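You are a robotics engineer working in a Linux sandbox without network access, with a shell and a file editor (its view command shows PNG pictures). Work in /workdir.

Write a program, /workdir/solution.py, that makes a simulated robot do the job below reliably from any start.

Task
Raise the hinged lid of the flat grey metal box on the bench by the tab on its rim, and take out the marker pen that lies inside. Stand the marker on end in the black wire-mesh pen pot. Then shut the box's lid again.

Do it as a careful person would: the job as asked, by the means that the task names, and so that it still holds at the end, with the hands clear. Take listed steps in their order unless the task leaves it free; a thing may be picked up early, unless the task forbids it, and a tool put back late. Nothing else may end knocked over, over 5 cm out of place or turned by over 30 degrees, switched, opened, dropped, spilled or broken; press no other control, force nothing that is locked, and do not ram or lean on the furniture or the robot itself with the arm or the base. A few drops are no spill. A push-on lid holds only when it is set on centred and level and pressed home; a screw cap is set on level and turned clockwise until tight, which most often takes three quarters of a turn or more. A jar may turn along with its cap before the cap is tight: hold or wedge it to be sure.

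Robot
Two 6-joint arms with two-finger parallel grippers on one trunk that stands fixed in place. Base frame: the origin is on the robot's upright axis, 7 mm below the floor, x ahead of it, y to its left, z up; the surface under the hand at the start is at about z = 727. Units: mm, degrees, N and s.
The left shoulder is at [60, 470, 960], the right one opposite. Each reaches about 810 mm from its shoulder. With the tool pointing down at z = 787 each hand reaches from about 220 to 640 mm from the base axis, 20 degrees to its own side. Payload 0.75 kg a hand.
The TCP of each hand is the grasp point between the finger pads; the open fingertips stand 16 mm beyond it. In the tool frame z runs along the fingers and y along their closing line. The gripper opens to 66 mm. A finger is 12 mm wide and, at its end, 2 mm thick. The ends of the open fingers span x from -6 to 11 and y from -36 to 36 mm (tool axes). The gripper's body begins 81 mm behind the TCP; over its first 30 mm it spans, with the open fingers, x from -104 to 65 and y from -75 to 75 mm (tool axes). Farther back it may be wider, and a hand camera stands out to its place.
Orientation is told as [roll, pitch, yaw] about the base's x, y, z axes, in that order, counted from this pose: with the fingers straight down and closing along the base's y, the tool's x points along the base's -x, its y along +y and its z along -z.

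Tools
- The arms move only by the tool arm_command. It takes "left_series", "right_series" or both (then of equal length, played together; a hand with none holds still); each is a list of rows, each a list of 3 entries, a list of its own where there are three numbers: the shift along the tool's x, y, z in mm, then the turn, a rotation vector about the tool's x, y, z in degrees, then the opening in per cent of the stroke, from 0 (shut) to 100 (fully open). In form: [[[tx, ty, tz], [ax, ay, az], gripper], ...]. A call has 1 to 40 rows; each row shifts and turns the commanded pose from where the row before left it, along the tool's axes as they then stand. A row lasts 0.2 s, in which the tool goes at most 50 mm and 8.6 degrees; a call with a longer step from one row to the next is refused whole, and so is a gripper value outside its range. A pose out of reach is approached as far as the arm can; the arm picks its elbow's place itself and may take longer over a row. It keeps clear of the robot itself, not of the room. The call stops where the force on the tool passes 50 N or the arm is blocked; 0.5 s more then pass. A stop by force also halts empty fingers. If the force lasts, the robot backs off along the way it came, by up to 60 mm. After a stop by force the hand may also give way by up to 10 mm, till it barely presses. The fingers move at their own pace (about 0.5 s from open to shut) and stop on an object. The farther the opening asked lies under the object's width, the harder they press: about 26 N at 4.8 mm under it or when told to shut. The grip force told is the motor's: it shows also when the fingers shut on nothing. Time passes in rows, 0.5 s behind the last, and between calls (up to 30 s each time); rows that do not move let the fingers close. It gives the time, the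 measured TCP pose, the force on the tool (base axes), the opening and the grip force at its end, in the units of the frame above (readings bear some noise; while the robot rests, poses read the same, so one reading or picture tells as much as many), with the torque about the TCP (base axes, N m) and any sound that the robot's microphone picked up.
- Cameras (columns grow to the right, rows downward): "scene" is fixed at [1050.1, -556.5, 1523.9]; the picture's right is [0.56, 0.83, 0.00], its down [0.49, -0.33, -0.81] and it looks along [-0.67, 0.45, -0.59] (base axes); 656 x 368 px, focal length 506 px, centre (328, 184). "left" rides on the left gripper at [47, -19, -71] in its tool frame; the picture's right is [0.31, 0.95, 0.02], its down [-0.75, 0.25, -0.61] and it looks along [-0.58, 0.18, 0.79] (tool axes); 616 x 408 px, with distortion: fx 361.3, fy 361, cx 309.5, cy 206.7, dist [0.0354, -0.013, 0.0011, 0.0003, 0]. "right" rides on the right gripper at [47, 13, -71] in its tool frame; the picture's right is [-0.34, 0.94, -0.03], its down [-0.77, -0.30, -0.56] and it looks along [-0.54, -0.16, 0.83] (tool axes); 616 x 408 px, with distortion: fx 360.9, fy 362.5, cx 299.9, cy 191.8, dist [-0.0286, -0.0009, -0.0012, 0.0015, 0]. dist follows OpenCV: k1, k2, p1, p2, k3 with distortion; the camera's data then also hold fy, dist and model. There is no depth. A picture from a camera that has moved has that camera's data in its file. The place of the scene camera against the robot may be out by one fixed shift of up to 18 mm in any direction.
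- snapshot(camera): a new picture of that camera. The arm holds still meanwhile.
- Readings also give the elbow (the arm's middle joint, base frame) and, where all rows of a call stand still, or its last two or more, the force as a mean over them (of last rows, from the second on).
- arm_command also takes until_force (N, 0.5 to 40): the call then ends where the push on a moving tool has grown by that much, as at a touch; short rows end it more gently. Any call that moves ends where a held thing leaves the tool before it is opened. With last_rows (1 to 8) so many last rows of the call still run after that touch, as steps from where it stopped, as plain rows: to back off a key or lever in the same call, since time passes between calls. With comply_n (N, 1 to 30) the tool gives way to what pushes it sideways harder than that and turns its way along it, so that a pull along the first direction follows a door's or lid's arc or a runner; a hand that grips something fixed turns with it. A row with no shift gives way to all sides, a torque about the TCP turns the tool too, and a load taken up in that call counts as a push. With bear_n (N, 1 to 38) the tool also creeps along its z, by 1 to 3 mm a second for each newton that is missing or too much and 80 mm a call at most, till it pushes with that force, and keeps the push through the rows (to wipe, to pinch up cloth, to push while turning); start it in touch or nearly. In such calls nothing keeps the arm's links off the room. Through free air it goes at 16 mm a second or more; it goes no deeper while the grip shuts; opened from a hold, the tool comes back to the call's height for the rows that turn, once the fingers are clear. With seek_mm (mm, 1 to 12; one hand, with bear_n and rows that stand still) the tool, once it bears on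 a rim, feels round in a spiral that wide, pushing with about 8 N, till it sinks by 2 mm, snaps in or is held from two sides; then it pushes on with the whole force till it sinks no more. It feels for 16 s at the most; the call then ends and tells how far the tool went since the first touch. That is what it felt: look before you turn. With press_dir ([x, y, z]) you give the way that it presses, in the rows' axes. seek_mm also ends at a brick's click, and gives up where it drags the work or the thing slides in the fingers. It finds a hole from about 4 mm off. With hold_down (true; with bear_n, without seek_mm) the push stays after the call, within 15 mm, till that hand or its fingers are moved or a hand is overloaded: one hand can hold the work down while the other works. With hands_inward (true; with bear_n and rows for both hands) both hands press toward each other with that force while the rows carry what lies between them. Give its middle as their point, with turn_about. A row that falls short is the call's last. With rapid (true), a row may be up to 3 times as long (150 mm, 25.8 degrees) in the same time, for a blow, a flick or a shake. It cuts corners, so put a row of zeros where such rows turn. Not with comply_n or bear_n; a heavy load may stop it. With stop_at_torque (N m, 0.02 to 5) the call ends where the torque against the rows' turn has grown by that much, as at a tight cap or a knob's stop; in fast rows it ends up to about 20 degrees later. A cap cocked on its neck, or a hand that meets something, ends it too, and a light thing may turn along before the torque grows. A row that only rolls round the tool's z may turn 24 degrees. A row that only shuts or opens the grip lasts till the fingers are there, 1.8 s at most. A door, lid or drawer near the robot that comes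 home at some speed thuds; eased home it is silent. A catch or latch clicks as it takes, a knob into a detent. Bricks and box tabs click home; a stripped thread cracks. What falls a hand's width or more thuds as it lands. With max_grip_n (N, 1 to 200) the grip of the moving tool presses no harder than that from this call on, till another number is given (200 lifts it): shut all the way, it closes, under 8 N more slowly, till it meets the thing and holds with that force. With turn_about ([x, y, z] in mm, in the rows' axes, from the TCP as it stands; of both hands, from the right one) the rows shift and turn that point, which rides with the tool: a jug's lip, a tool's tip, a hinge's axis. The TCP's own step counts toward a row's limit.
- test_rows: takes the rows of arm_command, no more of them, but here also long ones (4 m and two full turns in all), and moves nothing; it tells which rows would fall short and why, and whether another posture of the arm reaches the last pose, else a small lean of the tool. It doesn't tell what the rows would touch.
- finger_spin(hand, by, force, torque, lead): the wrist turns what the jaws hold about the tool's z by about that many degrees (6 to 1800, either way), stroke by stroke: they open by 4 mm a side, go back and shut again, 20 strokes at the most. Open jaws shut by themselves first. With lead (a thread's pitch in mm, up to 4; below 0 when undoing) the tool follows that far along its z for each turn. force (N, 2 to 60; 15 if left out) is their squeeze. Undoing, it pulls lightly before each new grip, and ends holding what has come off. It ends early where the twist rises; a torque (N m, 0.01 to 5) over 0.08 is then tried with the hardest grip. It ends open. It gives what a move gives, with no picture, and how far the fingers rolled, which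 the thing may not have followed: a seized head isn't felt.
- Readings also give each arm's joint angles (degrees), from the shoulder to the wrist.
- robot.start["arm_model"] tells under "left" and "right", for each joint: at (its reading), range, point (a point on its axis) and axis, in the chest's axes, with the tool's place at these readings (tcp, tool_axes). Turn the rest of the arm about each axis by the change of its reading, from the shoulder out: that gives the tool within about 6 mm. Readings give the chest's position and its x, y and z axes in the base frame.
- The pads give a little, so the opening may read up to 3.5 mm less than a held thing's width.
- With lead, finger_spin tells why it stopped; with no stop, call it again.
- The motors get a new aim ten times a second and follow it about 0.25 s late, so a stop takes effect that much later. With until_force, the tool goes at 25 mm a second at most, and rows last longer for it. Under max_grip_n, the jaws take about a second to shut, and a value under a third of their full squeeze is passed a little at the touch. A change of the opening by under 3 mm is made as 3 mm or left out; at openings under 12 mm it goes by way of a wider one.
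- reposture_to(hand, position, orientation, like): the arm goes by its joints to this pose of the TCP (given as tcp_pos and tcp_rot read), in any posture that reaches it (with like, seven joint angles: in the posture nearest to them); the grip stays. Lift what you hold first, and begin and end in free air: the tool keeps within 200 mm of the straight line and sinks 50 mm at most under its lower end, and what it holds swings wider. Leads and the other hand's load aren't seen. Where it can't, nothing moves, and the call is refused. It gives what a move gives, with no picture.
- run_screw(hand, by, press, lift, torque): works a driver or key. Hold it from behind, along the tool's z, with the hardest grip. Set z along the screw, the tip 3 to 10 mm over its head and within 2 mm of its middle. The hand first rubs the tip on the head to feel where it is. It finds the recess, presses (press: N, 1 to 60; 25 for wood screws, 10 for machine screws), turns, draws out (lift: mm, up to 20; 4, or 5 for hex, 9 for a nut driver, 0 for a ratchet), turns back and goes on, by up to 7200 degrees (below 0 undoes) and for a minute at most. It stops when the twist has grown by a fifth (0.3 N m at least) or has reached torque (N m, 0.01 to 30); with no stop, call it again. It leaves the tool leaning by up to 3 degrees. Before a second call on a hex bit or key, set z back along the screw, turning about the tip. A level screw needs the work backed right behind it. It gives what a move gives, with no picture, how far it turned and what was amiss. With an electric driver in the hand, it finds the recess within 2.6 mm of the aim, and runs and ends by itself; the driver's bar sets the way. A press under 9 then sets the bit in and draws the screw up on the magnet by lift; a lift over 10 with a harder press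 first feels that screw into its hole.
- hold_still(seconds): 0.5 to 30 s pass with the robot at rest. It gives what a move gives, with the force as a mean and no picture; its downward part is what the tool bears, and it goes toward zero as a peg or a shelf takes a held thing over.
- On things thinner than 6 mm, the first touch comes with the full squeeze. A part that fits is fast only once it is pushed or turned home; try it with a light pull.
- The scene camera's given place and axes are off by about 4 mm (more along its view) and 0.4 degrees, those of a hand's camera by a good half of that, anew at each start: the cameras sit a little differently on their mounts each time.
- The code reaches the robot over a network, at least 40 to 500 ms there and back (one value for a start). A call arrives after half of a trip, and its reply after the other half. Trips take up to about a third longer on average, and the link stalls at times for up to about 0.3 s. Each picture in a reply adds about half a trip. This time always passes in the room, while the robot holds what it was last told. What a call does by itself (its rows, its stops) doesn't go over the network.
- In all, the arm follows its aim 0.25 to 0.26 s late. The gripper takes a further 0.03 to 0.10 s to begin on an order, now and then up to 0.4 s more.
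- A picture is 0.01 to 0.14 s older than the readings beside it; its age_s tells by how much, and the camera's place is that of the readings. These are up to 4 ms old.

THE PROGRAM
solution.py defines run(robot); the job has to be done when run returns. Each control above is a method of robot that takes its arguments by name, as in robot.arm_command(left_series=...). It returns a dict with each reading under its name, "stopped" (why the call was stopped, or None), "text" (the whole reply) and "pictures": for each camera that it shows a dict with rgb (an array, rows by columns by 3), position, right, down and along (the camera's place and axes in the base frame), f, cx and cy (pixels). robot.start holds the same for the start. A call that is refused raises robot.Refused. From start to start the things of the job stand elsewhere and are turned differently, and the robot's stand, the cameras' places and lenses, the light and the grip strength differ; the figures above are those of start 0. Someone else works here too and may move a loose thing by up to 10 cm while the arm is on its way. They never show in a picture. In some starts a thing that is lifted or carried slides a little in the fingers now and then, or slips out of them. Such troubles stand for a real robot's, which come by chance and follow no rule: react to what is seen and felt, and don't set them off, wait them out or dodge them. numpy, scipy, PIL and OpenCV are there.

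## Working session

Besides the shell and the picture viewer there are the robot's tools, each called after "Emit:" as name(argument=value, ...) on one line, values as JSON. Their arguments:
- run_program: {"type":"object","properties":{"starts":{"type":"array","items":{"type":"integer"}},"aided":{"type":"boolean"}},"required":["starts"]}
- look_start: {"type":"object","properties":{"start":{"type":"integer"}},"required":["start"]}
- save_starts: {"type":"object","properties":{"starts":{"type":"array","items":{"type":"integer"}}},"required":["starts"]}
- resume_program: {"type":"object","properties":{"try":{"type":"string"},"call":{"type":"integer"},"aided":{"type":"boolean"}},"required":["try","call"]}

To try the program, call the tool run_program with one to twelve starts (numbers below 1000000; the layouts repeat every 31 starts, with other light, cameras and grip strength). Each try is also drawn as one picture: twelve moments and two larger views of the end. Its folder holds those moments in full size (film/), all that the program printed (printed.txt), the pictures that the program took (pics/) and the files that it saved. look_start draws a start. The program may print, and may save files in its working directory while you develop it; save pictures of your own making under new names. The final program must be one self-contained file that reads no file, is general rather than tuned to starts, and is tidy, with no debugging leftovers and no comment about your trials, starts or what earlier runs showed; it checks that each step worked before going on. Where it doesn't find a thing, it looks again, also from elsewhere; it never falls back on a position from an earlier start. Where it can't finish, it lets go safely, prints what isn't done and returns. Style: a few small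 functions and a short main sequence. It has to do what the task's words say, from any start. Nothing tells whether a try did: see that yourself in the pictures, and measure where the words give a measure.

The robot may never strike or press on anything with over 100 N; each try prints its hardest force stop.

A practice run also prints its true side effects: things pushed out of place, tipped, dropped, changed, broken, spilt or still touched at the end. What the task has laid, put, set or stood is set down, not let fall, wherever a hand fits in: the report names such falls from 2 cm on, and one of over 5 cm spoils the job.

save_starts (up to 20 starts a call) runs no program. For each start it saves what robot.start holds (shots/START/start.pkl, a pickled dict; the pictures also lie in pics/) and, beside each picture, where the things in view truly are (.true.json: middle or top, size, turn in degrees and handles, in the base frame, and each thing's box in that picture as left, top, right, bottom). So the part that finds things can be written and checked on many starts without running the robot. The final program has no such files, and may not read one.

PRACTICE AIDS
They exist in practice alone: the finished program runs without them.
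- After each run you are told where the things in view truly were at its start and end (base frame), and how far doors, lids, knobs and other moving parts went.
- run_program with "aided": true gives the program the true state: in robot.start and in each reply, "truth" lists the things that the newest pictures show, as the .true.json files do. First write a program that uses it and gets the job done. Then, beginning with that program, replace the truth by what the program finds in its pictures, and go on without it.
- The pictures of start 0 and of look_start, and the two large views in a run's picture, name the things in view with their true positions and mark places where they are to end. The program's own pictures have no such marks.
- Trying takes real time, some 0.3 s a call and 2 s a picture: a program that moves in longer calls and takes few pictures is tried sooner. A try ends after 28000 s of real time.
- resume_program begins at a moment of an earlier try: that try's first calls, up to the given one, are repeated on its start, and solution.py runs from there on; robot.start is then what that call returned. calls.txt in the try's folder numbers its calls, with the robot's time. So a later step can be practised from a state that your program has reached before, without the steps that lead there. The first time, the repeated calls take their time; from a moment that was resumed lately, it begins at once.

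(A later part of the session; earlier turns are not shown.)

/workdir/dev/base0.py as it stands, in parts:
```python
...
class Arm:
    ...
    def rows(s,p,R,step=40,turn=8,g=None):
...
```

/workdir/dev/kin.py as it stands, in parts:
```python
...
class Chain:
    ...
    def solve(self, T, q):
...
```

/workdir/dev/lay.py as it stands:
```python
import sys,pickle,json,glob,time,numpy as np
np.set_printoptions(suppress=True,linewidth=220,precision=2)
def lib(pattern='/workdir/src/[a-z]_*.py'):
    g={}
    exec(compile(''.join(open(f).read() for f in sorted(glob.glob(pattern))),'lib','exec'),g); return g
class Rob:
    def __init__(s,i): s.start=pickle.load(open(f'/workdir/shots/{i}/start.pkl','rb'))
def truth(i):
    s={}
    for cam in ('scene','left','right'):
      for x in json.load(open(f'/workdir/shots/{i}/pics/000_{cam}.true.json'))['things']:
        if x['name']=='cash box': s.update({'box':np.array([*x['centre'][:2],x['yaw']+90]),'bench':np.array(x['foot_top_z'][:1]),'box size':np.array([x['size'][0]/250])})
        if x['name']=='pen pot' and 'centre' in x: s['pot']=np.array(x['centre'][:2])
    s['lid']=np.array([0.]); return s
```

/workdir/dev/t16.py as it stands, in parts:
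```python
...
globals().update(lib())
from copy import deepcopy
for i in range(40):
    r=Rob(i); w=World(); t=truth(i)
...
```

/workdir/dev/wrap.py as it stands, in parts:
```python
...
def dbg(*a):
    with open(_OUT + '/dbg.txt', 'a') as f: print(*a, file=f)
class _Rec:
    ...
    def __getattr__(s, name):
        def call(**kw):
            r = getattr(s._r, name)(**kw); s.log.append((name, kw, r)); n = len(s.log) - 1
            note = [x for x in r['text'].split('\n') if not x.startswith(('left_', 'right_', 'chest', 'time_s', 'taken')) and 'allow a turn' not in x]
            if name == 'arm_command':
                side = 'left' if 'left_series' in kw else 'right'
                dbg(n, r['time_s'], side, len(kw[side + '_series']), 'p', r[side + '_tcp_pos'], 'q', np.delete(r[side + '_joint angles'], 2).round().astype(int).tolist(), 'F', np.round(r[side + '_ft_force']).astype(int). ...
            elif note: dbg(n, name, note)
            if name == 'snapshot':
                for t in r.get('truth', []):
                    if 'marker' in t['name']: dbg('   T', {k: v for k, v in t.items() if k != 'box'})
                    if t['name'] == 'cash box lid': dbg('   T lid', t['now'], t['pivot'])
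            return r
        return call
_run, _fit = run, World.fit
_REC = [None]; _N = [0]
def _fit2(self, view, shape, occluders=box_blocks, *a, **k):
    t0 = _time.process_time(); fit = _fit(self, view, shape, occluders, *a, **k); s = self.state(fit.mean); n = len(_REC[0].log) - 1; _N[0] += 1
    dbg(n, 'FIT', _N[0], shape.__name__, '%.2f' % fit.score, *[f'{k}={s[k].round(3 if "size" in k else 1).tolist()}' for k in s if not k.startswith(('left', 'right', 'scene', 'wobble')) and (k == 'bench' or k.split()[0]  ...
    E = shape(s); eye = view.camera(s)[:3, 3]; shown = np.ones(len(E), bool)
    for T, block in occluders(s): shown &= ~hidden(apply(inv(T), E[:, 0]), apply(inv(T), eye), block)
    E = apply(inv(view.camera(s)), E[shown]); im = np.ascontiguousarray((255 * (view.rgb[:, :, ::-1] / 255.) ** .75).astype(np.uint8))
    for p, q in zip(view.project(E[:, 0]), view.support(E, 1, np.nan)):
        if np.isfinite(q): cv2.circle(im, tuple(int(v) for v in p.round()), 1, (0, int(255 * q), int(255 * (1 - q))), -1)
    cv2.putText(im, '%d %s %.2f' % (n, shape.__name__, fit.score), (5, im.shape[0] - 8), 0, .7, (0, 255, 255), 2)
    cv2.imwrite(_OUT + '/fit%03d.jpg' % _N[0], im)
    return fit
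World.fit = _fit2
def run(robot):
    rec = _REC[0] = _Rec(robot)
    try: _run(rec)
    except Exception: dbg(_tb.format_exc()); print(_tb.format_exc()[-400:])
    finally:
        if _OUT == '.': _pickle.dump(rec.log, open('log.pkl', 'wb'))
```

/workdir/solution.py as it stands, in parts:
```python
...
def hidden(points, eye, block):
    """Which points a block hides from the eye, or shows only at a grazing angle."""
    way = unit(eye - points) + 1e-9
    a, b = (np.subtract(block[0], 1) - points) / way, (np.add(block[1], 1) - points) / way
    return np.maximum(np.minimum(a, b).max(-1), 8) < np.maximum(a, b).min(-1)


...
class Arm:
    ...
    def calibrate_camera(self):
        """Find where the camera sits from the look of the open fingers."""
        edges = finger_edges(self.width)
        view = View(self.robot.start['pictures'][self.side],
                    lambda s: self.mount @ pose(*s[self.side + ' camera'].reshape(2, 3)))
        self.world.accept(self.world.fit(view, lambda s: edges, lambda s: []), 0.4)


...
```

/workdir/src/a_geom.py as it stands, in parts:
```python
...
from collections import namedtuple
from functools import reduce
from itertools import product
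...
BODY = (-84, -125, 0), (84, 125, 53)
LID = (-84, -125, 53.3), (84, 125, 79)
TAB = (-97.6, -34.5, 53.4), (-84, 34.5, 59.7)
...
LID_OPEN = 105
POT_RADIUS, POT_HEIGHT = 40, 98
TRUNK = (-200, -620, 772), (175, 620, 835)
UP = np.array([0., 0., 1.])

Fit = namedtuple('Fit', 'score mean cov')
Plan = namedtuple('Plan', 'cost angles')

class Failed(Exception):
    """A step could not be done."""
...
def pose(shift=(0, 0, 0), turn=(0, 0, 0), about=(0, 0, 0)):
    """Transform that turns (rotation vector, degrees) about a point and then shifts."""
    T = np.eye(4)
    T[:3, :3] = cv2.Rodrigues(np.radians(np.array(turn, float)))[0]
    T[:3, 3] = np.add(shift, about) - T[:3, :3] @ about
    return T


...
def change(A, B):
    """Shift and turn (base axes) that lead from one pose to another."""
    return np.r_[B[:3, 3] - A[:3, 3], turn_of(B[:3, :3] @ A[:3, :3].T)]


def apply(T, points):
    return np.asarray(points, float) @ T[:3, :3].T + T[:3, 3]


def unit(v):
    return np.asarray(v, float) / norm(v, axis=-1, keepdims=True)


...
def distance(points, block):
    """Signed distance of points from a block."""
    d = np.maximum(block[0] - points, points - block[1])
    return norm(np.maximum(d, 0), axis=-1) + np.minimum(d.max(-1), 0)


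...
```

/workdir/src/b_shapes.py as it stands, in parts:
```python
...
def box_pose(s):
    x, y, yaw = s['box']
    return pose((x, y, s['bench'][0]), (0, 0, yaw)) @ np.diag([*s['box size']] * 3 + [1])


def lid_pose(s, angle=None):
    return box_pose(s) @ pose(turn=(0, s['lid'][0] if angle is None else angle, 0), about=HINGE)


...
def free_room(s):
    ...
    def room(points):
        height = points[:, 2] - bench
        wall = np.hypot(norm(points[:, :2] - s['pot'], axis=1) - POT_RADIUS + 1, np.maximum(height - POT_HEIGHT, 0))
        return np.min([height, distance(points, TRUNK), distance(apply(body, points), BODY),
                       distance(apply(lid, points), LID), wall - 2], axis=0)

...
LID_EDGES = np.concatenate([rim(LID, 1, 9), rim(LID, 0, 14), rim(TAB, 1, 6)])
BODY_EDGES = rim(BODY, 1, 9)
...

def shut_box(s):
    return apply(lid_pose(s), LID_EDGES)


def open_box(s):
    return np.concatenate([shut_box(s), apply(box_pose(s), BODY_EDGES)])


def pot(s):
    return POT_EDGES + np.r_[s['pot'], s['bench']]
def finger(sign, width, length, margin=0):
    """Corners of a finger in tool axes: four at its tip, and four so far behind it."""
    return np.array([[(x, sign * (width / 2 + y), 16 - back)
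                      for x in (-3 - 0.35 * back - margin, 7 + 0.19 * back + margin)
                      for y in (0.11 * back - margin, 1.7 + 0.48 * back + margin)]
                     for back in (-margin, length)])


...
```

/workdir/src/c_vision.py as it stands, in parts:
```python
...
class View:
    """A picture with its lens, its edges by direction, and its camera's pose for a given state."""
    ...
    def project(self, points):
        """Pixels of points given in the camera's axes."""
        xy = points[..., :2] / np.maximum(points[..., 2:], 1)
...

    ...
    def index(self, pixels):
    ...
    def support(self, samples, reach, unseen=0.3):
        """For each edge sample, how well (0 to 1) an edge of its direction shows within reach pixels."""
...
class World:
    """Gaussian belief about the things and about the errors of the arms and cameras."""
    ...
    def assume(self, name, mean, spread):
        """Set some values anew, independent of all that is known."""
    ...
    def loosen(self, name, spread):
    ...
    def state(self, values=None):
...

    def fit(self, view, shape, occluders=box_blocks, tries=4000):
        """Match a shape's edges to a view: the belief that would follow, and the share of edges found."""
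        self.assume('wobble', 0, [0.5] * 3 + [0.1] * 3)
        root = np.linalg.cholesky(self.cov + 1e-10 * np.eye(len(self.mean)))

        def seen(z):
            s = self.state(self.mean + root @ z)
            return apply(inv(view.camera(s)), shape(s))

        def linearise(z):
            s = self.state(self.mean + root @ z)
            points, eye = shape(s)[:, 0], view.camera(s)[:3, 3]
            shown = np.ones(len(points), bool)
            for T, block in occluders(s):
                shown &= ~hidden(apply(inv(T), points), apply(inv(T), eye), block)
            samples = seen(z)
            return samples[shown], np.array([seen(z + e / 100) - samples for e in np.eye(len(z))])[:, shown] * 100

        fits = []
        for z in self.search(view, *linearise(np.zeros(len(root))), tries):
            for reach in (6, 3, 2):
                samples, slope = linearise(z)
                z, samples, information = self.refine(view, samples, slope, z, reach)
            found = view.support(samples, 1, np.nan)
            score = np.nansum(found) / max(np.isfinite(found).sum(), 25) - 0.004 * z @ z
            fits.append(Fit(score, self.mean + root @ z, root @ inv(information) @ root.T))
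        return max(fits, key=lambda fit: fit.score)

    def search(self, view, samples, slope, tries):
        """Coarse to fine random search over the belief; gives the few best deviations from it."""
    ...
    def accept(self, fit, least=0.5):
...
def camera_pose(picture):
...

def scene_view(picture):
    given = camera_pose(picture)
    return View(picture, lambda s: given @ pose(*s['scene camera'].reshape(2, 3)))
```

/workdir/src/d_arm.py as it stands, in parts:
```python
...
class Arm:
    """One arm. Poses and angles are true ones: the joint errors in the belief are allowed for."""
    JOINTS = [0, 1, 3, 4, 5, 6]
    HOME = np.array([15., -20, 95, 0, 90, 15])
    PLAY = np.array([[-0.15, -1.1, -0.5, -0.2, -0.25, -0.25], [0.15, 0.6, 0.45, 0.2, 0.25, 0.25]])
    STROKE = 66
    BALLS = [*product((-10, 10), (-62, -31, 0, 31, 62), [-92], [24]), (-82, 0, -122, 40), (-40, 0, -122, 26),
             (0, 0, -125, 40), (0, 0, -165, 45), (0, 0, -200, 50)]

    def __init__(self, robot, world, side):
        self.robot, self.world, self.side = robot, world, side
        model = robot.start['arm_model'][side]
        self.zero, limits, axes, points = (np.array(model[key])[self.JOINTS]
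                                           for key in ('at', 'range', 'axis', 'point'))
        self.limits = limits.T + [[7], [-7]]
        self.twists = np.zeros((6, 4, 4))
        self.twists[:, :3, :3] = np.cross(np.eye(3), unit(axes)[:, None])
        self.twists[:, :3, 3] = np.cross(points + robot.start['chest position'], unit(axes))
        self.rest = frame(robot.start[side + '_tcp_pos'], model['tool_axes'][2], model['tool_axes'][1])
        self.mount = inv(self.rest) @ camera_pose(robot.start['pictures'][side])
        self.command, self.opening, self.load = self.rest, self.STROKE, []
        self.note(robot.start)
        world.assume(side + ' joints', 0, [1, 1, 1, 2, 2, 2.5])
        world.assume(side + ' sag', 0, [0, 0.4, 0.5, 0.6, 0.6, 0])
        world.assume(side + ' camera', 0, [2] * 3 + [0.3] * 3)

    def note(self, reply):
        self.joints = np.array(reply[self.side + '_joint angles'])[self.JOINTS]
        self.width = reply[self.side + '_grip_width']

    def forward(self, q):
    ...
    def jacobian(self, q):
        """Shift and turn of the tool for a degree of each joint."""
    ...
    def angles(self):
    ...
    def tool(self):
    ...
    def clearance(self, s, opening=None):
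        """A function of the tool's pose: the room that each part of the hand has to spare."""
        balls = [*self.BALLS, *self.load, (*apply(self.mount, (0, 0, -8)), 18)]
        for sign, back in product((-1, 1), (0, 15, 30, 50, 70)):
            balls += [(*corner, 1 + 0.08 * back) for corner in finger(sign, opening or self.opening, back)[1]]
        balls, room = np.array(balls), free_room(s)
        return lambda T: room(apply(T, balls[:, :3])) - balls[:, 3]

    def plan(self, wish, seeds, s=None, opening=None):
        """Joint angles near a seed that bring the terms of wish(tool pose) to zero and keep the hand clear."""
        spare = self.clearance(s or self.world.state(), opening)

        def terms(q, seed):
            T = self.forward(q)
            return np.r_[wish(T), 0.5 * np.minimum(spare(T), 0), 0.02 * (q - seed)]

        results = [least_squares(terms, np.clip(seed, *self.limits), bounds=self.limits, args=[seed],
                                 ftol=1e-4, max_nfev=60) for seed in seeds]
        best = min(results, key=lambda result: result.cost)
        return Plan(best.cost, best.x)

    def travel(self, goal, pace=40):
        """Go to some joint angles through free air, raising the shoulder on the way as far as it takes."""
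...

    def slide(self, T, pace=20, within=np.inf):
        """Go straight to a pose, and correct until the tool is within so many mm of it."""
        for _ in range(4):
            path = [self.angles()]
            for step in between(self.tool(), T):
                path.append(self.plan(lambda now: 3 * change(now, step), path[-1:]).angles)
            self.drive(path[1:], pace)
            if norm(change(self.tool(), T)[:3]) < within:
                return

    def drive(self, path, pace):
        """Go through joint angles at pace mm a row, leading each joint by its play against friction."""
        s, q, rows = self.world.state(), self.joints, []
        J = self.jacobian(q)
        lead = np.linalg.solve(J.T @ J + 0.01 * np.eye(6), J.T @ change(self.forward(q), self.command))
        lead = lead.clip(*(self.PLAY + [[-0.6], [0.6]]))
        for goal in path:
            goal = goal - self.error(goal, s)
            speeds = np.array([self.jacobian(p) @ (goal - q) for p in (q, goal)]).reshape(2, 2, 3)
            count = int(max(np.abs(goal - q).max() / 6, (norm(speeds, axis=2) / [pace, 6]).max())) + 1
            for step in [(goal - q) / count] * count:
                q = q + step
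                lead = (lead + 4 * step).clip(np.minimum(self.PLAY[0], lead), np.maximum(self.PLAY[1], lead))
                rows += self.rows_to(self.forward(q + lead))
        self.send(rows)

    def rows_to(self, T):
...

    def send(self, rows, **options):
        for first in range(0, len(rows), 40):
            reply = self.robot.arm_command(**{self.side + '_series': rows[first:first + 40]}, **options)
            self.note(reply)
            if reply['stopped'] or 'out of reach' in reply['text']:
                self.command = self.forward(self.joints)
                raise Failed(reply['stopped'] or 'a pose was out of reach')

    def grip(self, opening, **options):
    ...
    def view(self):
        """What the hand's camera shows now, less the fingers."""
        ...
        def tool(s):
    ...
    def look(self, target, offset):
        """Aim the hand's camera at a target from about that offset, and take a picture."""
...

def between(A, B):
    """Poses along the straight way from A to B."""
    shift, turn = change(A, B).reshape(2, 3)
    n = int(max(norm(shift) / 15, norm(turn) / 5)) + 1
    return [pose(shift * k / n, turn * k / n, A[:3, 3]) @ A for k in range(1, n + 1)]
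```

```bash
cd /workdir && python3 - <<'EOF'
def sub(p,*pairs):
    p='/workdir/src/'+p; t=open(p).read()
    for a,b in pairs:
        assert a in t,(p,a); t=t.replace(a,b,1)
    open(p,'w').write(t)
sub('a_geom.py',("from functools","from copy import deepcopy\nfrom functools"),
 ("LID = (","HOLLOW = (-82, -123, 0), (82, 123, 999)\nLID = ("),
 ("POT_RADIUS, POT_HEIGHT = 40, 98\n","POT_RADIUS, POT_HEIGHT = 40, 98\nFLOOR = 4\nMARKER_RADIUS, MARKER_LENGTH = 9, 135\n"))
sub('b_shapes.py',('''        return np.min([height, distance(points, TRUNK), distance(apply(body, points), BODY),
                       distance(apply(lid, points), LID), wall - 2], axis=0)''',
'''        tray = np.maximum(distance(apply(body, points), BODY), -distance(apply(body, points), HOLLOW))
        return np.min([height, wall - 2, tray, distance(apply(lid, points), LID), distance(points, TRUNK)], axis=0)'''),
('''def shut_box(s):
    return apply(lid_pose(s), LID_EDGES)


def open_box(s):
    return np.concatenate([shut_box(s), apply(box_pose(s), BODY_EDGES)])


def pot(s):''','''def is_open(s):
    return s['lid'][0] > LID_OPEN / 2


def box_edges(s):
    return np.concatenate([apply(lid_pose(s), LID_EDGES)] + [apply(box_pose(s), BODY_EDGES)] * int(is_open(s)))


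def pot_edges(s):'''))
sub('c_vision.py',('''            found = view.support(samples, 1, np.nan)
            score = np.nansum(found) / max(np.isfinite(found).sum(), 25) - 0.004 * z @ z
''','''            found = np.where(samples[:, 0, 2] < 120, view.support(samples, 3, np.nan), view.support(samples, 1, np.nan))
            score = np.nansum(found) / max(np.isfinite(found).sum(), fewest) - 0.004 * z @ z
'''),("tries=4000):","tries=4000, fewest=25):"),
('''        fits = []
        for z in self.search(view, *linearise(np.zeros(len(root))), tries):''','''        fits = []
        for z in self.search(view, *linearise(np.zeros(len(root))), tries):'''),
('''            samples = seen(z)
''','''            samples, shown[0] = seen(z), True
'''))
sub('d_arm.py',('''    PLAY = np.array([[-0.15, -1.1, -0.5, -0.2, -0.25, -0.25], [0.15, 0.6, 0.45, 0.2, 0.25, 0.25]])
''',''),
("limits.T + [[7], [-7]]","limits.T + np.outer([1, -1], [7, 7, 15, 7, 7, 7])"),
('''        self.command, self.opening, self.load = self.rest, self.STROKE, []
''','''        self.body = np.array([*self.BALLS, (*apply(self.mount, (0, 0, -8)), 18)])
        self.command, self.opening, self.load = self.rest, self.STROKE, []
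'''),
('''        self.joints = np.array(reply[self.side + '_joint angles'])[self.JOINTS]
''','''        """Keep the readings; the tool's position is told more finely than the joint angles, and sharpens them."""
        q = np.array(reply[self.side + '_joint angles'])[self.JOINTS]
        J, miss = self.jacobian(q)[:3], reply[self.side + '_tcp_pos'] - self.forward(q)[:3, 3]
        self.joints = q + J.T @ np.linalg.solve(J @ J.T + np.eye(3), miss)
'''),
("[*self.BALLS, *self.load, (*apply(self.mount, (0, 0, -8)), 18)]","[*self.body, *self.load]"),
("finger(sign, opening or self.opening, back)","finger(sign, opening or self.opening or self.width, back)"),
('''    def plan(self''','''    def lowest(self, T):
        """Height of the lowest part of the hand's body at a pose."""
        return (apply(T, self.body[:, :3])[:, 2] - self.body[:, 3]).min()

    def plan(self'''),
('''        lead = lead.clip(*(self.PLAY + [[-0.6], [0.6]]))
''','''        lead = lead.clip(*(play(q) + np.outer([-1, 1], [0.2, 0.8, 0.5, 0.3, 0.3, 0.3])))
'''),
("np.minimum(self.PLAY[0], lead), np.maximum(self.PLAY[1], lead)","np.minimum(play(q)[0], lead), np.maximum(play(q)[1], lead)"),
("        self.send(rows)\n","        self.send(rows + self.rows_to(self.command))\n"),
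('''    def send(self, rows, **options):
''','''    def send(self, rows, **options):
        """Play rows. A thing that leaves the fingers merely ends them; any other stop is a failure."""
'''),
('''                raise Failed(reply''','''                if 'left the tool' in reply['text']:
                    return
                raise Failed(reply'''),
('''def between(A, B):''','''def play(q):
    """How far each joint's command has to lead it, backward and forward, to overcome friction and weight."""
    return np.array([[-0.15, -0.95 - 1.6 * np.sin(np.radians(q[1])), -0.6, -0.3, -0.35, -0.25],
                     [0.15, 0.7, 0.45, 0.2, 0.25, 0.25]])


def between(A, B):'''),
('''    def slide(self''','''    def reach(self, T, seed):
        return self.plan(lambda now: 3 * change(now, T), [seed]).angles

    def slide(self'''),
("self.plan(lambda now: 3 * change(now, step), path[-1:]).angles","self.reach(step, path[-1])"),
("for _ in range(4):\n            path = [self.angles()]","for _ in range(3):\n            path = [self.angles()]"))
EOF
cat > src/e_find.py <<'EOF'
# ---------------------------------------------------------------- finding the things

def refit(world, view, name, shape, leap, **options):
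    """Fit a thing where it was or, if that fits clearly better, where someone may have moved it."""
    fits = []
    for share in (0.015, 1):
        trial = deepcopy(world)
        trial.loosen(name, np.multiply(leap, share))
        fits.append(trial.fit(view, shape, **options))
    return fits[int(fits[1].score > fits[0].score + 0.15)]


def find_box(world, view):
    """Update the box and whether its lid is open or shut; tells whether the view shows it."""
    fits = []
    for angle in (0, LID_OPEN):
        trial = deepcopy(world)
        trial.assume('lid', angle, [0.2])
        fits.append(refit(trial, view, 'box', box_edges, (55, 55, 12), tries=15000, fewest=60))
    return world.accept(max(fits, key=lambda fit: fit.score), 0.5)


def find_pot(world, view):
    return world.accept(refit(world, view, 'pot', pot_edges, (60, 60), fewest=100), 0.42)


# Pairs of spots on the marker (mm toward its cap, mm across it), the first brighter than the second.
MARKER_SPOTS = np.array([[(s, 6), (s, 11.5)] for s in (-54, -41, -28, -15, -2, 11)]
                        + [[(s, 13), (s, 6)] for s in (24, 37, 50, 62)]
                        + [[(13, 4), (22, 4)], [(-56, 3), (-65, 3)], [(72, 4), (63, 4)]] * 2)


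def find_marker(world, view, place, span, tries=30000):
    """Search for the marker's white barrel and dark cap. place turns numbers within span into middles and axes."""
    camera, grey = inv(view.camera(world.state())), view.tone.min(2)

    def rate(numbers):
        middle, axis = place(*numbers.T)
        middle, axis = apply(camera, middle), axis @ camera[:3, :3].T
        across, sides = unit(np.cross(middle, axis)), []
        for side in (across, -across):
            y, x = view.index(view.project(middle + np.tensordot(MARKER_SPOTS, [axis, side], 1)))
            sides.append(np.tanh(-3 * np.diff(grey[y, x], axis=1))[:, 0] * view.free[y, x].all(1))
        return np.minimum(*sides).mean(0)

    numbers = world.random.uniform(-1, 1, (tries, len(span))) * span
    numbers = numbers[np.argsort(-np.concatenate([rate(part) for part in np.array_split(numbers, 40)]))[:60]]
    for step in np.geomspace(4, 0.4, 12):
        near = numbers[:, None] + world.random.normal(0, step, (60, 30, len(span)))
        near[:, 0] = numbers
        near = near.clip(np.negative(span), span)
        numbers = near[np.arange(60), rate(near.reshape(-1, len(span))).reshape(60, -1).argmax(1)]
    scores = rate(numbers)
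    return Marker(scores.max(), *(vectors[scores.argmax()] for vectors in place(*numbers.T)))


def lying_marker(world, view, near, span):
    """The likeliest marker that lies on the bench or in the box, within span mm of a place."""
    s = world.state()

    def place(x, y, yaw):
        middle = np.c_[near[0] + x, near[1] + y, 0 * x + s['bench'] + MARKER_RADIUS]
        middle[:, 2] += FLOOR * (distance(apply(inv(box_pose(s)), middle), BODY) < 0)
        return middle, np.c_[np.cos(np.radians(yaw)), np.sin(np.radians(yaw)), 0 * yaw]

    return find_marker(world, view, place, (span, span, 190), 4000 + 5 * span ** 2)


def held_marker(arm, view, grasp):
    """The marker in the hand, where it may have slid along its length or swivelled between the pads."""
    T, axis = arm.tool(), grasp.axis

    def place(slide, swivel, x, y, z):
        swivel = np.radians(swivel)[:, None]
        axes = np.cos(swivel) * axis + np.sin(swivel) * np.cross((0, 1, 0), axis)
        middle = PADS + np.c_[x, y, z] + ((grasp.middle - PADS) @ axis + slide)[:, None] * axes
        return apply(T, middle), axes @ T[:3, :3].T

    return find_marker(arm.world, view, place, (25, 35, 8, 8, 8))


def standing_marker(world, view):
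    """The likeliest marker that stands on the pot's floor."""
    s = world.state()

    def place(x0, y0, x1, y1, end):
        up = unit(np.c_[x1 - x0, y1 - y0, 0 * end + POT_HEIGHT - FLOOR])
        foot = np.c_[x0, y0, 0 * end] + np.r_[s['pot'], s['bench'] + FLOOR + 2]
        return foot + up * MARKER_LENGTH / 2, up * np.sign(end)[:, None]

    return find_marker(world, view, place, (30,) * 5)


EOF
cat > src/f_lid.py <<'EOF'
# ---------------------------------------------------------------- the lid

SIDEWAYS = np.array([[57., 40, 124, -5, -55, 80], [68, 35, 120, 40, -30, 45]])
TAB_INSET, TAB_SLACK, WALL_GAP = 15, 5.5, 5


def at_tab(s, tilt):
    """Wish for the fingertips above and below the tab, coming from its left, with about this tilt (a sine)."""
    lid, corner = inv(lid_pose(s)), apply(lid_pose(s), (TAB[0][0] / 2 + TAB[1][0] / 2, TAB[1][1], TAB[0][2]))

    def wish(T):
        half, (_, y, z) = cage_opening(s, T) / 2, unit((lid @ T)[:3, :3].T)
        tip = apply(lid @ T, (-3, half, 16)) - TAB[1]
        return [5 * (tip[0] + WALL_GAP), 2 * (tip[1] + TAB_INSET), 3 * (apply(inv(T), corner)[1] - half + TAB_SLACK),
                60 * y[0], 15 * min(z[0] - 0.62, 0), 6 * (y[1] - tilt)]

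    return wish


def tilt_at_tab(s, T):
    return np.clip(unit(lid_pose(s)[:3, 1]) @ T[:3, 1], 0, 0.8)


def cage_opening(s, T):
    """Opening that leaves the tab its slack between the fingers, so that it can swivel there."""
    tilt = np.arcsin(tilt_at_tab(s, T))
    return (TAB[1][2] - TAB[0][2] + 2 * TAB_SLACK + TAB_INSET * np.tan(tilt)) / np.cos(tilt)


def lid_arc(arm):
    """Joint angles and openings that keep the tab between the fingers, from the lid's present end to its other."""
    s, seeds, tilt, arc = arm.world.state(), SIDEWAYS, 0, []
    way = -1 if is_open(s) else 1
    for s['lid'][0] in np.linspace(0, LID_OPEN, 16):
        q = arm.plan(at_tab(s, tilt), seeds, s, 35).angles
        seeds, tilt = [q], 0.75 * tilt_at_tab(s, arm.forward(q))
        arc.append((q, cage_opening(s, arm.forward(q))))
    return arc[::way]


def off_tab(s, T, out, up=0):
    return pose(up * UP - out * unit(lid_pose(s)[:3, 0])) @ T


def take_tab(arm):
    """Close in on the tab, looking on the way, and put the fingers round it."""
    world = arm.world
    q, opening = lid_arc(arm)[0]
    arm.opening = min(opening + 20, 50)
    arm.travel(arm.reach(off_tab(world.state(), arm.forward(q), 20, 30 if is_open(world.state()) else 70), q))
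    for out, pace in ((16, 20), (0, 5)):
        if not world.accept(world.fit(arm.view(), box_edges), 0.45):
            raise Failed('the tab is not where it was')
        arm.slide(off_tab(world.state(), arm.forward(lid_arc(arm)[0][0]), out), pace, within=3 + out / 4)


def swing_lid(arm):
    """Lead the lid by its tab to its other end, ease it home and let go."""
    arc = lid_arc(arm)
    for step, ((_, before), (q, opening)) in enumerate(zip(arc, arc[1:] + arc[-1:])):
        arm.opening = max(before, opening)
        arm.drive([q], 10 if step < len(arc) - 2 else 3)
    arm.world.assume('lid', 0 if is_open(arm.world.state()) else LID_OPEN, [0.2])
    arm.world.loosen('box', (2, 2, 0.5))
    arm.grip(arm.opening + 10)
    arm.slide(off_tab(arm.world.state(), arm.tool(), 18), 8)
    arm.slide(off_tab(arm.world.state(), arm.tool(), 3, 30 if is_open(arm.world.state()) else 70))


def look_at_box(arm, offset):
    """Find the box with the hand's camera, from elsewhere and with the scene camera's help if need be."""
    for shift in ((0, 0, 0), (0, 0, 60), (0, 130, 60), (0, -130, 60)):
        s = arm.world.state()
        target = apply(box_pose(s), (40, 0, 100) if is_open(s) else (-20, 0, 79))
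        if find_box(arm.world, arm.look(target + shift, offset)):
            return
        find_box(arm.world, scene_view(arm.robot.snapshot(camera='scene')))
    raise Failed('the box was not found')


def set_lid(arm, opened):
    """Open or shut the lid, and see that it stays so."""
    look_at_box(arm, (-130, 110, 320))
    if is_open(arm.world.state()) != opened:
        if opened:
            look_at_box(arm, (-150, 130, 200))
        take_tab(arm)
        swing_lid(arm)
        arm.opening = arm.STROKE
        look_at_box(arm, (-170, 130, 280))
    if is_open(arm.world.state()) != opened:
        raise Failed('the lid did not come along')
    arm.travel(arm.HOME)


EOF
cat > src/g_marker.py <<'EOF'
# ---------------------------------------------------------------- the marker

PICK_OPENING, GRASP_OFFSET, CLUTTER_HEIGHT = 44, 40, 70
DOWNWARD = np.array([[50., 35, 85, 0, 50, roll] for roll in (-140, 0, 140)])
LEVEL = np.array([[40., 20, 140, 0, -45, 0], [15, 30, 120, 70, -70, -30], [15, 30, 120, -110, 70, 150],
                  [15, 30, 120, 70, -70, 150], [15, 30, 120, -110, 70, -30], [15, 30, 120, -70, -70, 30],
                  [15, 30, 120, 110, 70, -150], [15, 30, 120, -70, -70, -150], [15, 30, 120, 110, 70, 30]])


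def in_tool(T, marker):
    return marker._replace(middle=apply(inv(T), marker.middle), axis=marker.axis @ T[:3, :3])


def foot_of(grasp):
    """The held marker's far end, and the direction toward it (tool axes)."""
    way = grasp.axis * np.sign((grasp.middle - PADS) @ grasp.axis)
    return grasp.middle + way * MARKER_LENGTH / 2, way


def at_marker(marker, grasp):
    """Wish for the hand round the lying marker, so that it is held as in grasp."""
    def wish(T):
        miss = apply(T, PADS) - marker.middle - marker.axis * ((PADS - grasp.middle) @ grasp.axis)
        return np.r_[3 * miss, 60 * (T[:3, :3] @ grasp.axis - marker.axis), 10 * T[2, 1], 30 * max(T[2, 2] + 0.6, 0)]

    return wish


def in_pot(arm, grasp):
    """Wish for the held marker nearly upright, with its foot just over the middle of the pot's floor."""
    s, (foot, way) = arm.world.state(), foot_of(grasp)

    def wish(T):
        lean = T[:3, :3] @ way + UP
        return np.r_[3 * (apply(T, foot) - np.r_[s['pot'], s['bench'] + FLOOR + 3] - 25 * lean), 12 * lean,
                     100 * max(norm(lean) - 0.2, 0), 0.5 * min(arm.lowest(T) - s['bench'][0] - CLUTTER_HEIGHT, 0)]

    return wish


def choose_grasp(arm, marker):
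    """The grasp (the marker in tool axes) that suits both picking up and standing, and the angles for picking."""
    options = []
    for slant in np.radians([50, 60, 70, 80, 90, -50, -60, -70]):
        way = np.array([np.sin(slant), 0, np.cos(slant)])
        grasps = [Marker(1, PADS + GRASP_OFFSET * way, end * way) for end in (1, -1)]
        stand = arm.plan(in_pot(arm, grasps[0]), LEVEL, opening=30)
        for grasp in grasps:
            pick = arm.plan(at_marker(marker, grasp), DOWNWARD, opening=PICK_OPENING)
            options.append((pick.cost + stand.cost, grasp, pick.angles, stand.angles, pick.cost))
    return min(options, key=lambda option: option[0])


EOF
python3 - <<'EOF'
def sub(p,*pairs):
    p='/workdir/src/'+p; t=open(p).read()
    for a,b in pairs:
        assert a in t,(p,a); t=t.replace(a,b,1)
    open(p,'w').write(t)
sub('a_geom.py',("Plan = named","Marker = namedtuple('Marker', 'score middle axis')\nPlan = named"),("UP = np","PADS = np.array([2., 0., 9.])\nUP = np"))
sub('c_vision.py',('''def scene_view(picture):
    given = camera_pose(picture)
    return View(picture, lambda s: given @ pose(*s['scene camera'].reshape(2, 3)))''','''def scene_view(reply):
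    picture = reply['pictures']['scene']
    return View(picture, lambda s: camera_pose(picture) @ pose(*s['scene camera'].reshape(2, 3)))'''))
EOF
cat > dev/t17.py <<'EOF'
from lay import *
globals().update(lib())
for i in map(int,sys.argv[1].split(',')) if len(sys.argv)>1 else range(31):
    w=World(); R=Arm(Rob(i),w,'right'); s=truth(i); t0=time.time()
    for k,v in s.items(): w.assume(k,v,np.ones(len(v)))
    w.assume('lid',105,[1]); B=box_pose(s)
    m=Marker(1,B[:3,3]+[0,0,13],unit(B[:3,1]))
    c,g,qp,qs,cp=choose_grasp(R,m); way=foot_of(g)[1]; Tp,Ts=R.forward(qp),R.forward(qs); cl=R.clearance(w.state(),40)
    print(i,'cost %.1f %.1f'%(cp,c-cp),'slant %.0f'%np.degrees(np.arctan2(way[0],way[2])),'dir %.0f'%(Tp[:3,:3]@way)[1],qp.round().astype(int),qs.round().astype(int),'roll %.0f lean %.0f head %.0f'%tuple(np.degrees([Tp[2,1],norm(Ts[:3,:3]@way+UP),np.arctan2(Ts[1,2],Ts[0,2])])),'clr %.1f %.1f'%(cl(Tp).min(),cl(Ts).min()),'%.1fs'%(time.time()-t0))
EOF
cd dev; python3 t17.py
```

```text
0 cost 0.3 0.1 slant 70 dir 1 [ 46  52  71  20  45 120] [ 14  28 133 -82 -66  20] roll 0 lean 0 head 88 clr 3.6 9.6 4.0s
1 cost 0.2 0.2 slant 70 dir 1 [ 48  48  79  22  41 119] [ 13  26 138 -86 -68  18] roll 0 lean 0 head 93 clr 3.6 9.6 4.4s
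2 cost 0.4 0.3 slant 70 dir 1 [ 48  56  66  21  47 116] [  4  28 142 -91 -70  11] roll 0 lean 0 head 91 clr 3.5 9.6 3.9s
3 cost 1.0 0.1 slant -60 dir 1 [ 44  48  85  43  36 -88] [  18   25  128  -81  -51 -149] roll -0 lean 1 head 81 clr 3.0 10.1 3.9s
4 cost 0.7 3.2 slant -70 dir 1 [ 54  58  58  15  49 -44] [  34   30  114  -76  -41 -138] roll -1 lean 11 head 82 clr 3.3 8.2 3.4s
5 cost 0.4 0.1 slant 70 dir 1 [ 53  62  54  17  51 126] [  19   31  130   99   66 -160] roll 1 lean 0 head 93 clr 3.4 9.6 4.0s
6 cost 1.8 0.1 slant -60 dir 1 [ 41  46  89  45  36 -84] [  16   25  130  -84  -53 -150] roll 4 lean 1 head 83 clr -1.8 10.1 4.1s
7 cost 0.2 0.1 slant 70 dir 1 [ 46  51  73  20  43 124] [ 12  27 136 -84 -67  18] roll 0 lean 0 head 89 clr 3.6 9.6 4.2s
8 cost 0.3 0.1 slant 70 dir 1 [ 51  56  65  12  42 150] [  23   31  129  100   65 -159] roll -1 lean 0 head 95 clr -0.2 9.5 4.0s
9 cost 1.5 0.1 slant 60 dir 1 [ 48  63  53  28  43 110] [ 58  17 146  -6 -43   2] roll 7 lean 0 head 63 clr 0.8 11.7 4.0s
10 cost 0.2 0.8 slant 70 dir 1 [ 49  49  78  21  41 120] [ -14   24  146 -115  -74   10] roll 0 lean 0 head 98 clr 3.4 9.6 3.9s
11 cost 0.2 0.4 slant 80 dir 1 [ 48  50  75   8  47 140] [  10   35  128  102   72 -162] roll -0 lean 4 head 83 clr -0.7 5.9 4.1s
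12 cost 0.4 0.7 slant 70 dir 1 [ 42  47  80  24  44 106] [ -23   24  145 -103  -72   12] roll 0 lean 0 head 77 clr 3.4 9.7 3.9s
13 cost 0.1 0.1 slant 70 dir 1 [ 52  50  75  14  38 143] [  10   27  134   98   66 -160] roll 0 lean 0 head 85 clr 3.7 9.6 4.2s
14 cost 1.4 1.6 slant 80 dir 1 [ 56  54  69  -1  46 149] [  22   37  118  108   62 -154] roll 7 lean 8 head 84 clr -1.3 6.4 3.6s
15 cost 0.3 0.4 slant 70 dir 1 [ 51  59  59  15  47 136] [ -3  26 144 -94 -70  11] roll 1 lean 0 head 87 clr 3.5 9.6 4.2s
16 cost 0.2 0.6 slant 70 dir 1 [ 46  48  82  18  34 135] [  -9   27  146 -104  -71    8] roll 0 lean 0 head 93 clr 3.6 9.6 3.8s
17 cost 0.2 0.3 slant 70 dir 1 [ 52  48  84  22  35 124] [ -1  28 143 -93 -70  10] roll 0 lean 0 head 89 clr 3.6 9.6 4.0s
18 cost 0.8 0.2 slant 70 dir 1 [ 44  63  48  19  57 113] [  6  26 137 -86 -68  18] roll 2 lean 0 head 85 clr 2.6 9.6 4.2s
19 cost 0.1 0.4 slant 70 dir 1 [ 51  50  76  15  37 141] [  1  25 146 -97 -71  10] roll 0 lean 0 head 95 clr 3.5 9.6 3.9s
20 cost 0.3 0.1 slant 70 dir 1 [ 51  58  60  15  46 138] [  14   29  135   96   67 -163] roll 1 lean 0 head 92 clr 3.5 9.6 4.1s
21 cost 0.5 0.3 slant 70 dir 1 [ 47  60  55  18  52 122] [ 10  26 143 -93 -70  12] roll 1 lean 0 head 98 clr 3.2 9.6 3.7s
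22 cost 1.2 0.0 slant 60 dir 1 [ 56  63  53  26  41 119] [ 47  18 143  -2 -41   1] roll 6 lean 0 head 48 clr 1.2 11.7 4.3s
23 cost 0.7 0.1 slant 60 dir 1 [ 44  63  55  31  45 114] [ 41  16 157  -1 -53   0] roll 1 lean 0 head 42 clr 3.2 11.8 4.3s
24 cost 0.7 0.0 slant 60 dir 1 [ 54  63  51  15  37 145] [ 39  14 151   0 -45   0] roll 3 lean 0 head 38 clr 2.1 11.7 4.2s
25 cost 0.2 0.4 slant 70 dir 1 [ 47  44  93  22  28 131] [ 10  28 145 -96 -70   8] roll 0 lean 0 head 103 clr 3.5 9.6 4.0s
26 cost 0.2 0.1 slant 70 dir 1 [ 45  44  90  22  31 128] [ 17  29 136 -85 -68  16] roll -0 lean 0 head 96 clr -0.0 9.6 4.1s
27 cost 0.2 0.8 slant 70 dir 1 [ 49  47  84  20  34 131] [ -20   26  145 -114  -73    9] roll 0 lean 1 head 90 clr 3.5 9.6 3.8s
28 cost 0.5 0.3 slant 70 dir 1 [ 42  54  66  23  52 103] [ -1  25 141 -91 -70  16] roll 0 lean 0 head 85 clr 3.6 9.6 4.3s
29 cost 0.2 1.0 slant 70 dir 1 [ 46  43  89  18  31 138] [ -24   24  144 -118  -75   11] roll 0 lean 0 head 91 clr 3.7 9.6 3.8s
30 cost 0.2 0.1 slant 70 dir 1 [ 50  50  75  11  37 152] [ 32  23 147   4 -59  -1] roll 0 lean 0 head 29 clr 3.4 9.8 4.2s
```

```bash
cd /workdir && cat > dev/ed.py <<'EOF'
def sub(p,*pairs):
    p='/workdir/src/'+p if '/' not in p else '/workdir/'+p; t=open(p).read()
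    for a,b in pairs:
        assert a in t,(p,a); t=t.replace(a,b,1)
    open(p,'w').write(t)
EOF
cat > dev/build.sh <<'EOF'
cd /workdir; cat src/[a-z]_*.py dev/wrap.py > solution.py; python3 -c "import solution"
EOF
cd dev; python3 - <<'EOF'
from ed import sub
import re
t=open('/workdir/src/g_marker.py').read()
t=re.sub(r"LEVEL = np.array\(.*?\]\]\)\n","""LEVEL = np.array([[40., 20, 140, 0, -45, 0], [15, 30, 130, -80, -65, 20], [15, 30, 130, -80, -55, -150],
                  [50, 25, 130, 70, -60, -30]])
""",t,1,re.S)
t=t.replace('''options.append((pick.cost + stand.cost, grasp, pick.angles, stand.angles, pick.cost))
    return min(options, key=lambda option: option[0])
''','''options.append((pick.cost + stand.cost, grasp, pick.angles))
    cost, grasp, q = min(options, key=lambda option: option[0])
    if cost > 150:
        raise Failed('the marker lies out of reach')
    return grasp, q
''')
t+='''def look_at_pot(arm, offset, height=50):
    """Find the pot with the hand's camera, from elsewhere and with the scene camera's help if need be."""
    for shift in ((0, 0, 0), (0, 0, 50), (0, 120, 50), (0, -120, 50), (100, 0, 50)):
        s = arm.world.state()
        view = arm.look(np.r_[s['pot'], s['bench'] + height] + shift, offset)
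        if find_pot(arm.world, view):
            return view
        find_pot(arm.world, scene_view(arm.robot.snapshot(camera='scene')))
    raise Failed('the pen pot was not found')


def seek_marker(arm, places):
    """Look round these places until the lying marker shows."""
    for place in places:
        view = arm.look(np.r_[place[:2], arm.world.state()['bench']], (-60, -110, 300))
        find_box(arm.world, view)
        marker = lying_marker(arm.world, view, place, 170)
        if marker.score > 0.4:
            return marker
    raise Failed('the marker was not found')


def check_hold(arm):
    if not 12 < arm.width < 25:
        raise Failed('the marker is not in the fingers')


def pick_marker(arm, marker):
    """Grasp the marker after a closer look and lift it; gives the grasp."""
    world, arm.opening = arm.world, arm.STROKE
    grasp, q = choose_grasp(arm, marker)
    arm.travel(arm.reach(pose(110 * UP) @ arm.forward(q), q))
    pot = world.state()['pot']
    find_pot(world, scene_view(arm.robot.snapshot(camera='scene')))
    view = arm.view()
    world.accept(world.fit(view, box_edges))
    closer = lying_marker(world, view, marker.middle, 30)
    if closer.score < 0.3 or closer.axis @ marker.axis < 0.95 or norm(world.state()['pot'] - pot) > 15:
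        raise Failed('the marker or the pot has moved')
    T = arm.forward(arm.plan(at_marker(closer, grasp), [q], opening=PICK_OPENING).angles)
    arm.opening = PICK_OPENING
    arm.slide(pose(25 * UP) @ T, within=5)
    arm.slide(T, 6, within=3)
    arm.grip(0)
    check_hold(arm)
    grasp = in_tool(arm.tool(), closer)
    arm.load = [(*(grasp.middle + along * grasp.axis), 12) for along in range(-60, 61, 30)]
    arm.slide(pose(130 * UP) @ T, 15)
    check_hold(arm)
    return grasp


def stand_marker(arm, watcher, grasp):
    """Bring the marker upright over the pot, line it up as the other hand's camera sees it, and set it down."""
    load, seeds = arm.load, LEVEL
    for attempt in range(5):
        arm.load = []
        seeds = [arm.plan(in_pot(arm, grasp), seeds, opening=30).angles]
        T = arm.forward(seeds[0])
        above = pose((POT_HEIGHT + 15) * UP) @ T
        if attempt and norm(change(arm.tool(), above)) < 12:
            break
        arm.load = load
        arm.travel(arm.reach(above, seeds[0]), 25)
        check_hold(arm)
        view = look_at_pot(watcher, (-40, 300, 240), 110)
        held = held_marker(arm, view, grasp)
        grasp = in_tool(arm.tool(), held) if held.score > 0.25 else grasp
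    else:
        raise Failed('the marker could not be lined up with the pot')
    arm.slide(above, 10)
    arm.slide(pose(20 * UP) @ T, 12)
    arm.slide(T, 4, within=4)
    arm.grip(32)
    arm.slide(arm.tool() @ pose((0, 0, -35)), 8)
    arm.slide(pose(90 * UP) @ arm.tool())


def marker_in_pot(arm):
    arm.opening = arm.STROKE
    return any(standing_marker(arm.world, look_at_pot(arm, offset, 70)).score > 0.25
               for offset in ((-70, -170, 230), (100, -120, 240)))


def move_marker(arm, watcher):
    """Get the marker from wherever it lies into the pot."""
    s = arm.world.state()
    if not marker_in_pot(arm):
        marker = seek_marker(arm, [s['box'], (s['box'][:2] + s['pot']) / 2, s['pot'] - (0, 100)])
        stand_marker(arm, watcher, pick_marker(arm, marker))
        standing_marker(arm.world, watcher.view())
        watcher.travel(watcher.HOME)
        if not marker_in_pot(arm):
            raise Failed('the marker is not in the pot')
    arm.travel(arm.HOME)


'''
open('/workdir/src/g_marker.py','w').write(t)
open('/workdir/src/h_main.py','w').write('''# ---------------------------------------------------------------- the job

def survey(robot):
    """The two arms, with a first belief about the bench, the box and the pot from the pictures at the start."""
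    world = World()
    world.assume('wobble', 0, [1] * 6)
    world.assume('scene camera', 0, [10] * 3 + [0.5] * 3)
    world.assume('bench', 722, [12])
    world.assume('box', (410, 0, 0), [60, 120, 10])
    world.assume('box size', 1, [0.06])
    world.assume('lid', 0, [0.2])
    world.assume('pot', (330, -220), [60, 120])
    arms = Arm(robot, world, 'left'), Arm(robot, world, 'right')
    for arm in arms:
        arm.calibrate_camera()
        arm.travel(arm.HOME)
    view = scene_view(robot.snapshot(camera='scene'))
    find_box(world, view)
    find_pot(world, view)
    return arms


def withdraw(arm):
    """Let go, back out of where the hand is, and go home."""
    arm.load = []
    arm.grip(max(arm.opening, 32))
    arm.slide(arm.tool() @ pose((0, 0, -30)))
    arm.slide(pose(90 * UP) @ arm.tool())
    arm.travel(arm.HOME)


def run(robot):
    left, right = survey(robot)
    steps = {'open the box': lambda: set_lid(left, opened=True),
             'stand the marker in the pot': lambda: move_marker(right, watcher=left),
             'shut the box': lambda: set_lid(left, opened=False)}
    for name, step in steps.items():
        for _ in range(3):
            try:
                step()
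                break
            except Failed as trouble:
                print(f'trying to {name}: {trouble}')
                withdraw(left)
                withdraw(right)
        else:
            print('not done:', name)
            return


''')
t=open('wrap.py').read()
a=t.index("def _fit2"); b=t.index("def run(robot):")
t=t[:a]+'''def _draw(view, pts, label):
    _N[0] += 1; im = np.ascontiguousarray((255 * (view.rgb[:, :, ::-1] / 255.) ** .75).astype(np.uint8))
    for p, q in pts:
        if np.isfinite(q) and np.abs(p).max() < 5000: cv2.circle(im, tuple(int(v) for v in p.round()), 1, (0, int(255 * q), int(255 * (1 - q))), -1)
    cv2.putText(im, label, (5, im.shape[0] - 8), 0, .7, (0, 255, 255), 2); cv2.imwrite(_OUT + '/fit%03d.jpg' % _N[0], im)
_FITS = []
def _fit2(self, view, shape, occluders=box_blocks, *a, **k):
    fit = _fit(self, view, shape, occluders, *a, **k); _FITS.append((fit, view, shape, occluders)); return fit
_accept = World.accept
def _accept2(self, fit, least=0.5):
    _, view, shape, occluders = [f for f in _FITS if f[0] is fit][0]; s = self.state(fit.mean); n = len(_REC[0].log) - 1; name = shape.__name__.split('_')[0]
    E = shape(s); eye = view.camera(s)[:3, 3]; shown = np.ones(len(E), bool)
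    for T, block in occluders(s): shown &= ~hidden(apply(inv(T), E[:, 0]), apply(inv(T), eye), block)
    E = apply(inv(view.camera(s)), E[shown]); _draw(view, zip(view.project(E[:, 0]), view.support(E, 1, np.nan)), '%d %s %.2f' % (n, name, fit.score))
    dbg(n, 'FIT', _N[0], name, '%.2f' % fit.score, 'ok' if fit.score >= least else 'REJ', *(['(' + ' '.join('%.2f' % f[0].score for f in _FITS) + ')'] if len(_FITS) > 1 else []), *[f'{s[k].round(3 if "size" in k else 1).tolist()}' for k in s if k.split()[0] in name.replace('box', 'box lid bench')])
    _FITS.clear(); return _accept(self, fit, least)
World.fit, World.accept = _fit2, _accept2
_find_marker = find_marker
def find_marker(world, view, place, span, tries=30000):
    m = _find_marker(world, view, place, span, tries); C = inv(view.camera(world.state())); c, a = apply(C, m.middle), C[:3, :3] @ m.axis; t = unit(np.cross(c, a)); n = len(_REC[0].log) - 1
    kind = place.__qualname__.split('_')[0]
    _draw(view, [(view.project(c + p[0] * a + k * p[1] * t), 1 - j) for pair in MARKER_SPOTS for j, p in enumerate(pair) for k in (1, -1)], '%d %s %.2f' % (n, kind, m.score))
    dbg(n, 'MARK', _N[0], kind, '%.2f' % m.score, m.middle.round(1).tolist(), m.axis.round(2).tolist()); return m
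_choose = choose_grasp
def choose_grasp(*a):
    r = _choose(*a); dbg('GRASP', r[0].middle, r[0].axis.round(2).tolist(), r[1]); return r
_print = print
def print(*a, **k):
    if 'file' not in k: dbg('PRINT', *a)
    _print(*a, **k)
'''+t[b:]
t=t.replace('''                    if 'marker' in t['name']: dbg('   T', {k: v for k, v in t.items() if k != 'box'})
                    if t['name'] == 'cash box lid': dbg('   T lid', t['now'], t['pivot'])
''','''                    v = {'marker pen': lambda: (t['centre'], t.get('yaw'), t.get('tilt'), t.get('size')), 'cash box lid': lambda: (t['now'], t['pivot']), 'pen pot': lambda: t.get('centre')}.get(t['name'], lambda: None)()
                    if v and _SEEN.get(t['name']) != v: dbg('   T', t['name'], v); _SEEN[t['name']] = v
''').replace("_REC = [None];","_SEEN = {}; _REC = [None];")
open('wrap.py','w').write(t)
EOF
sh build.sh
```

```text
<stdin>:4: DeprecationWarning: 'count' is passed as positional argument
```

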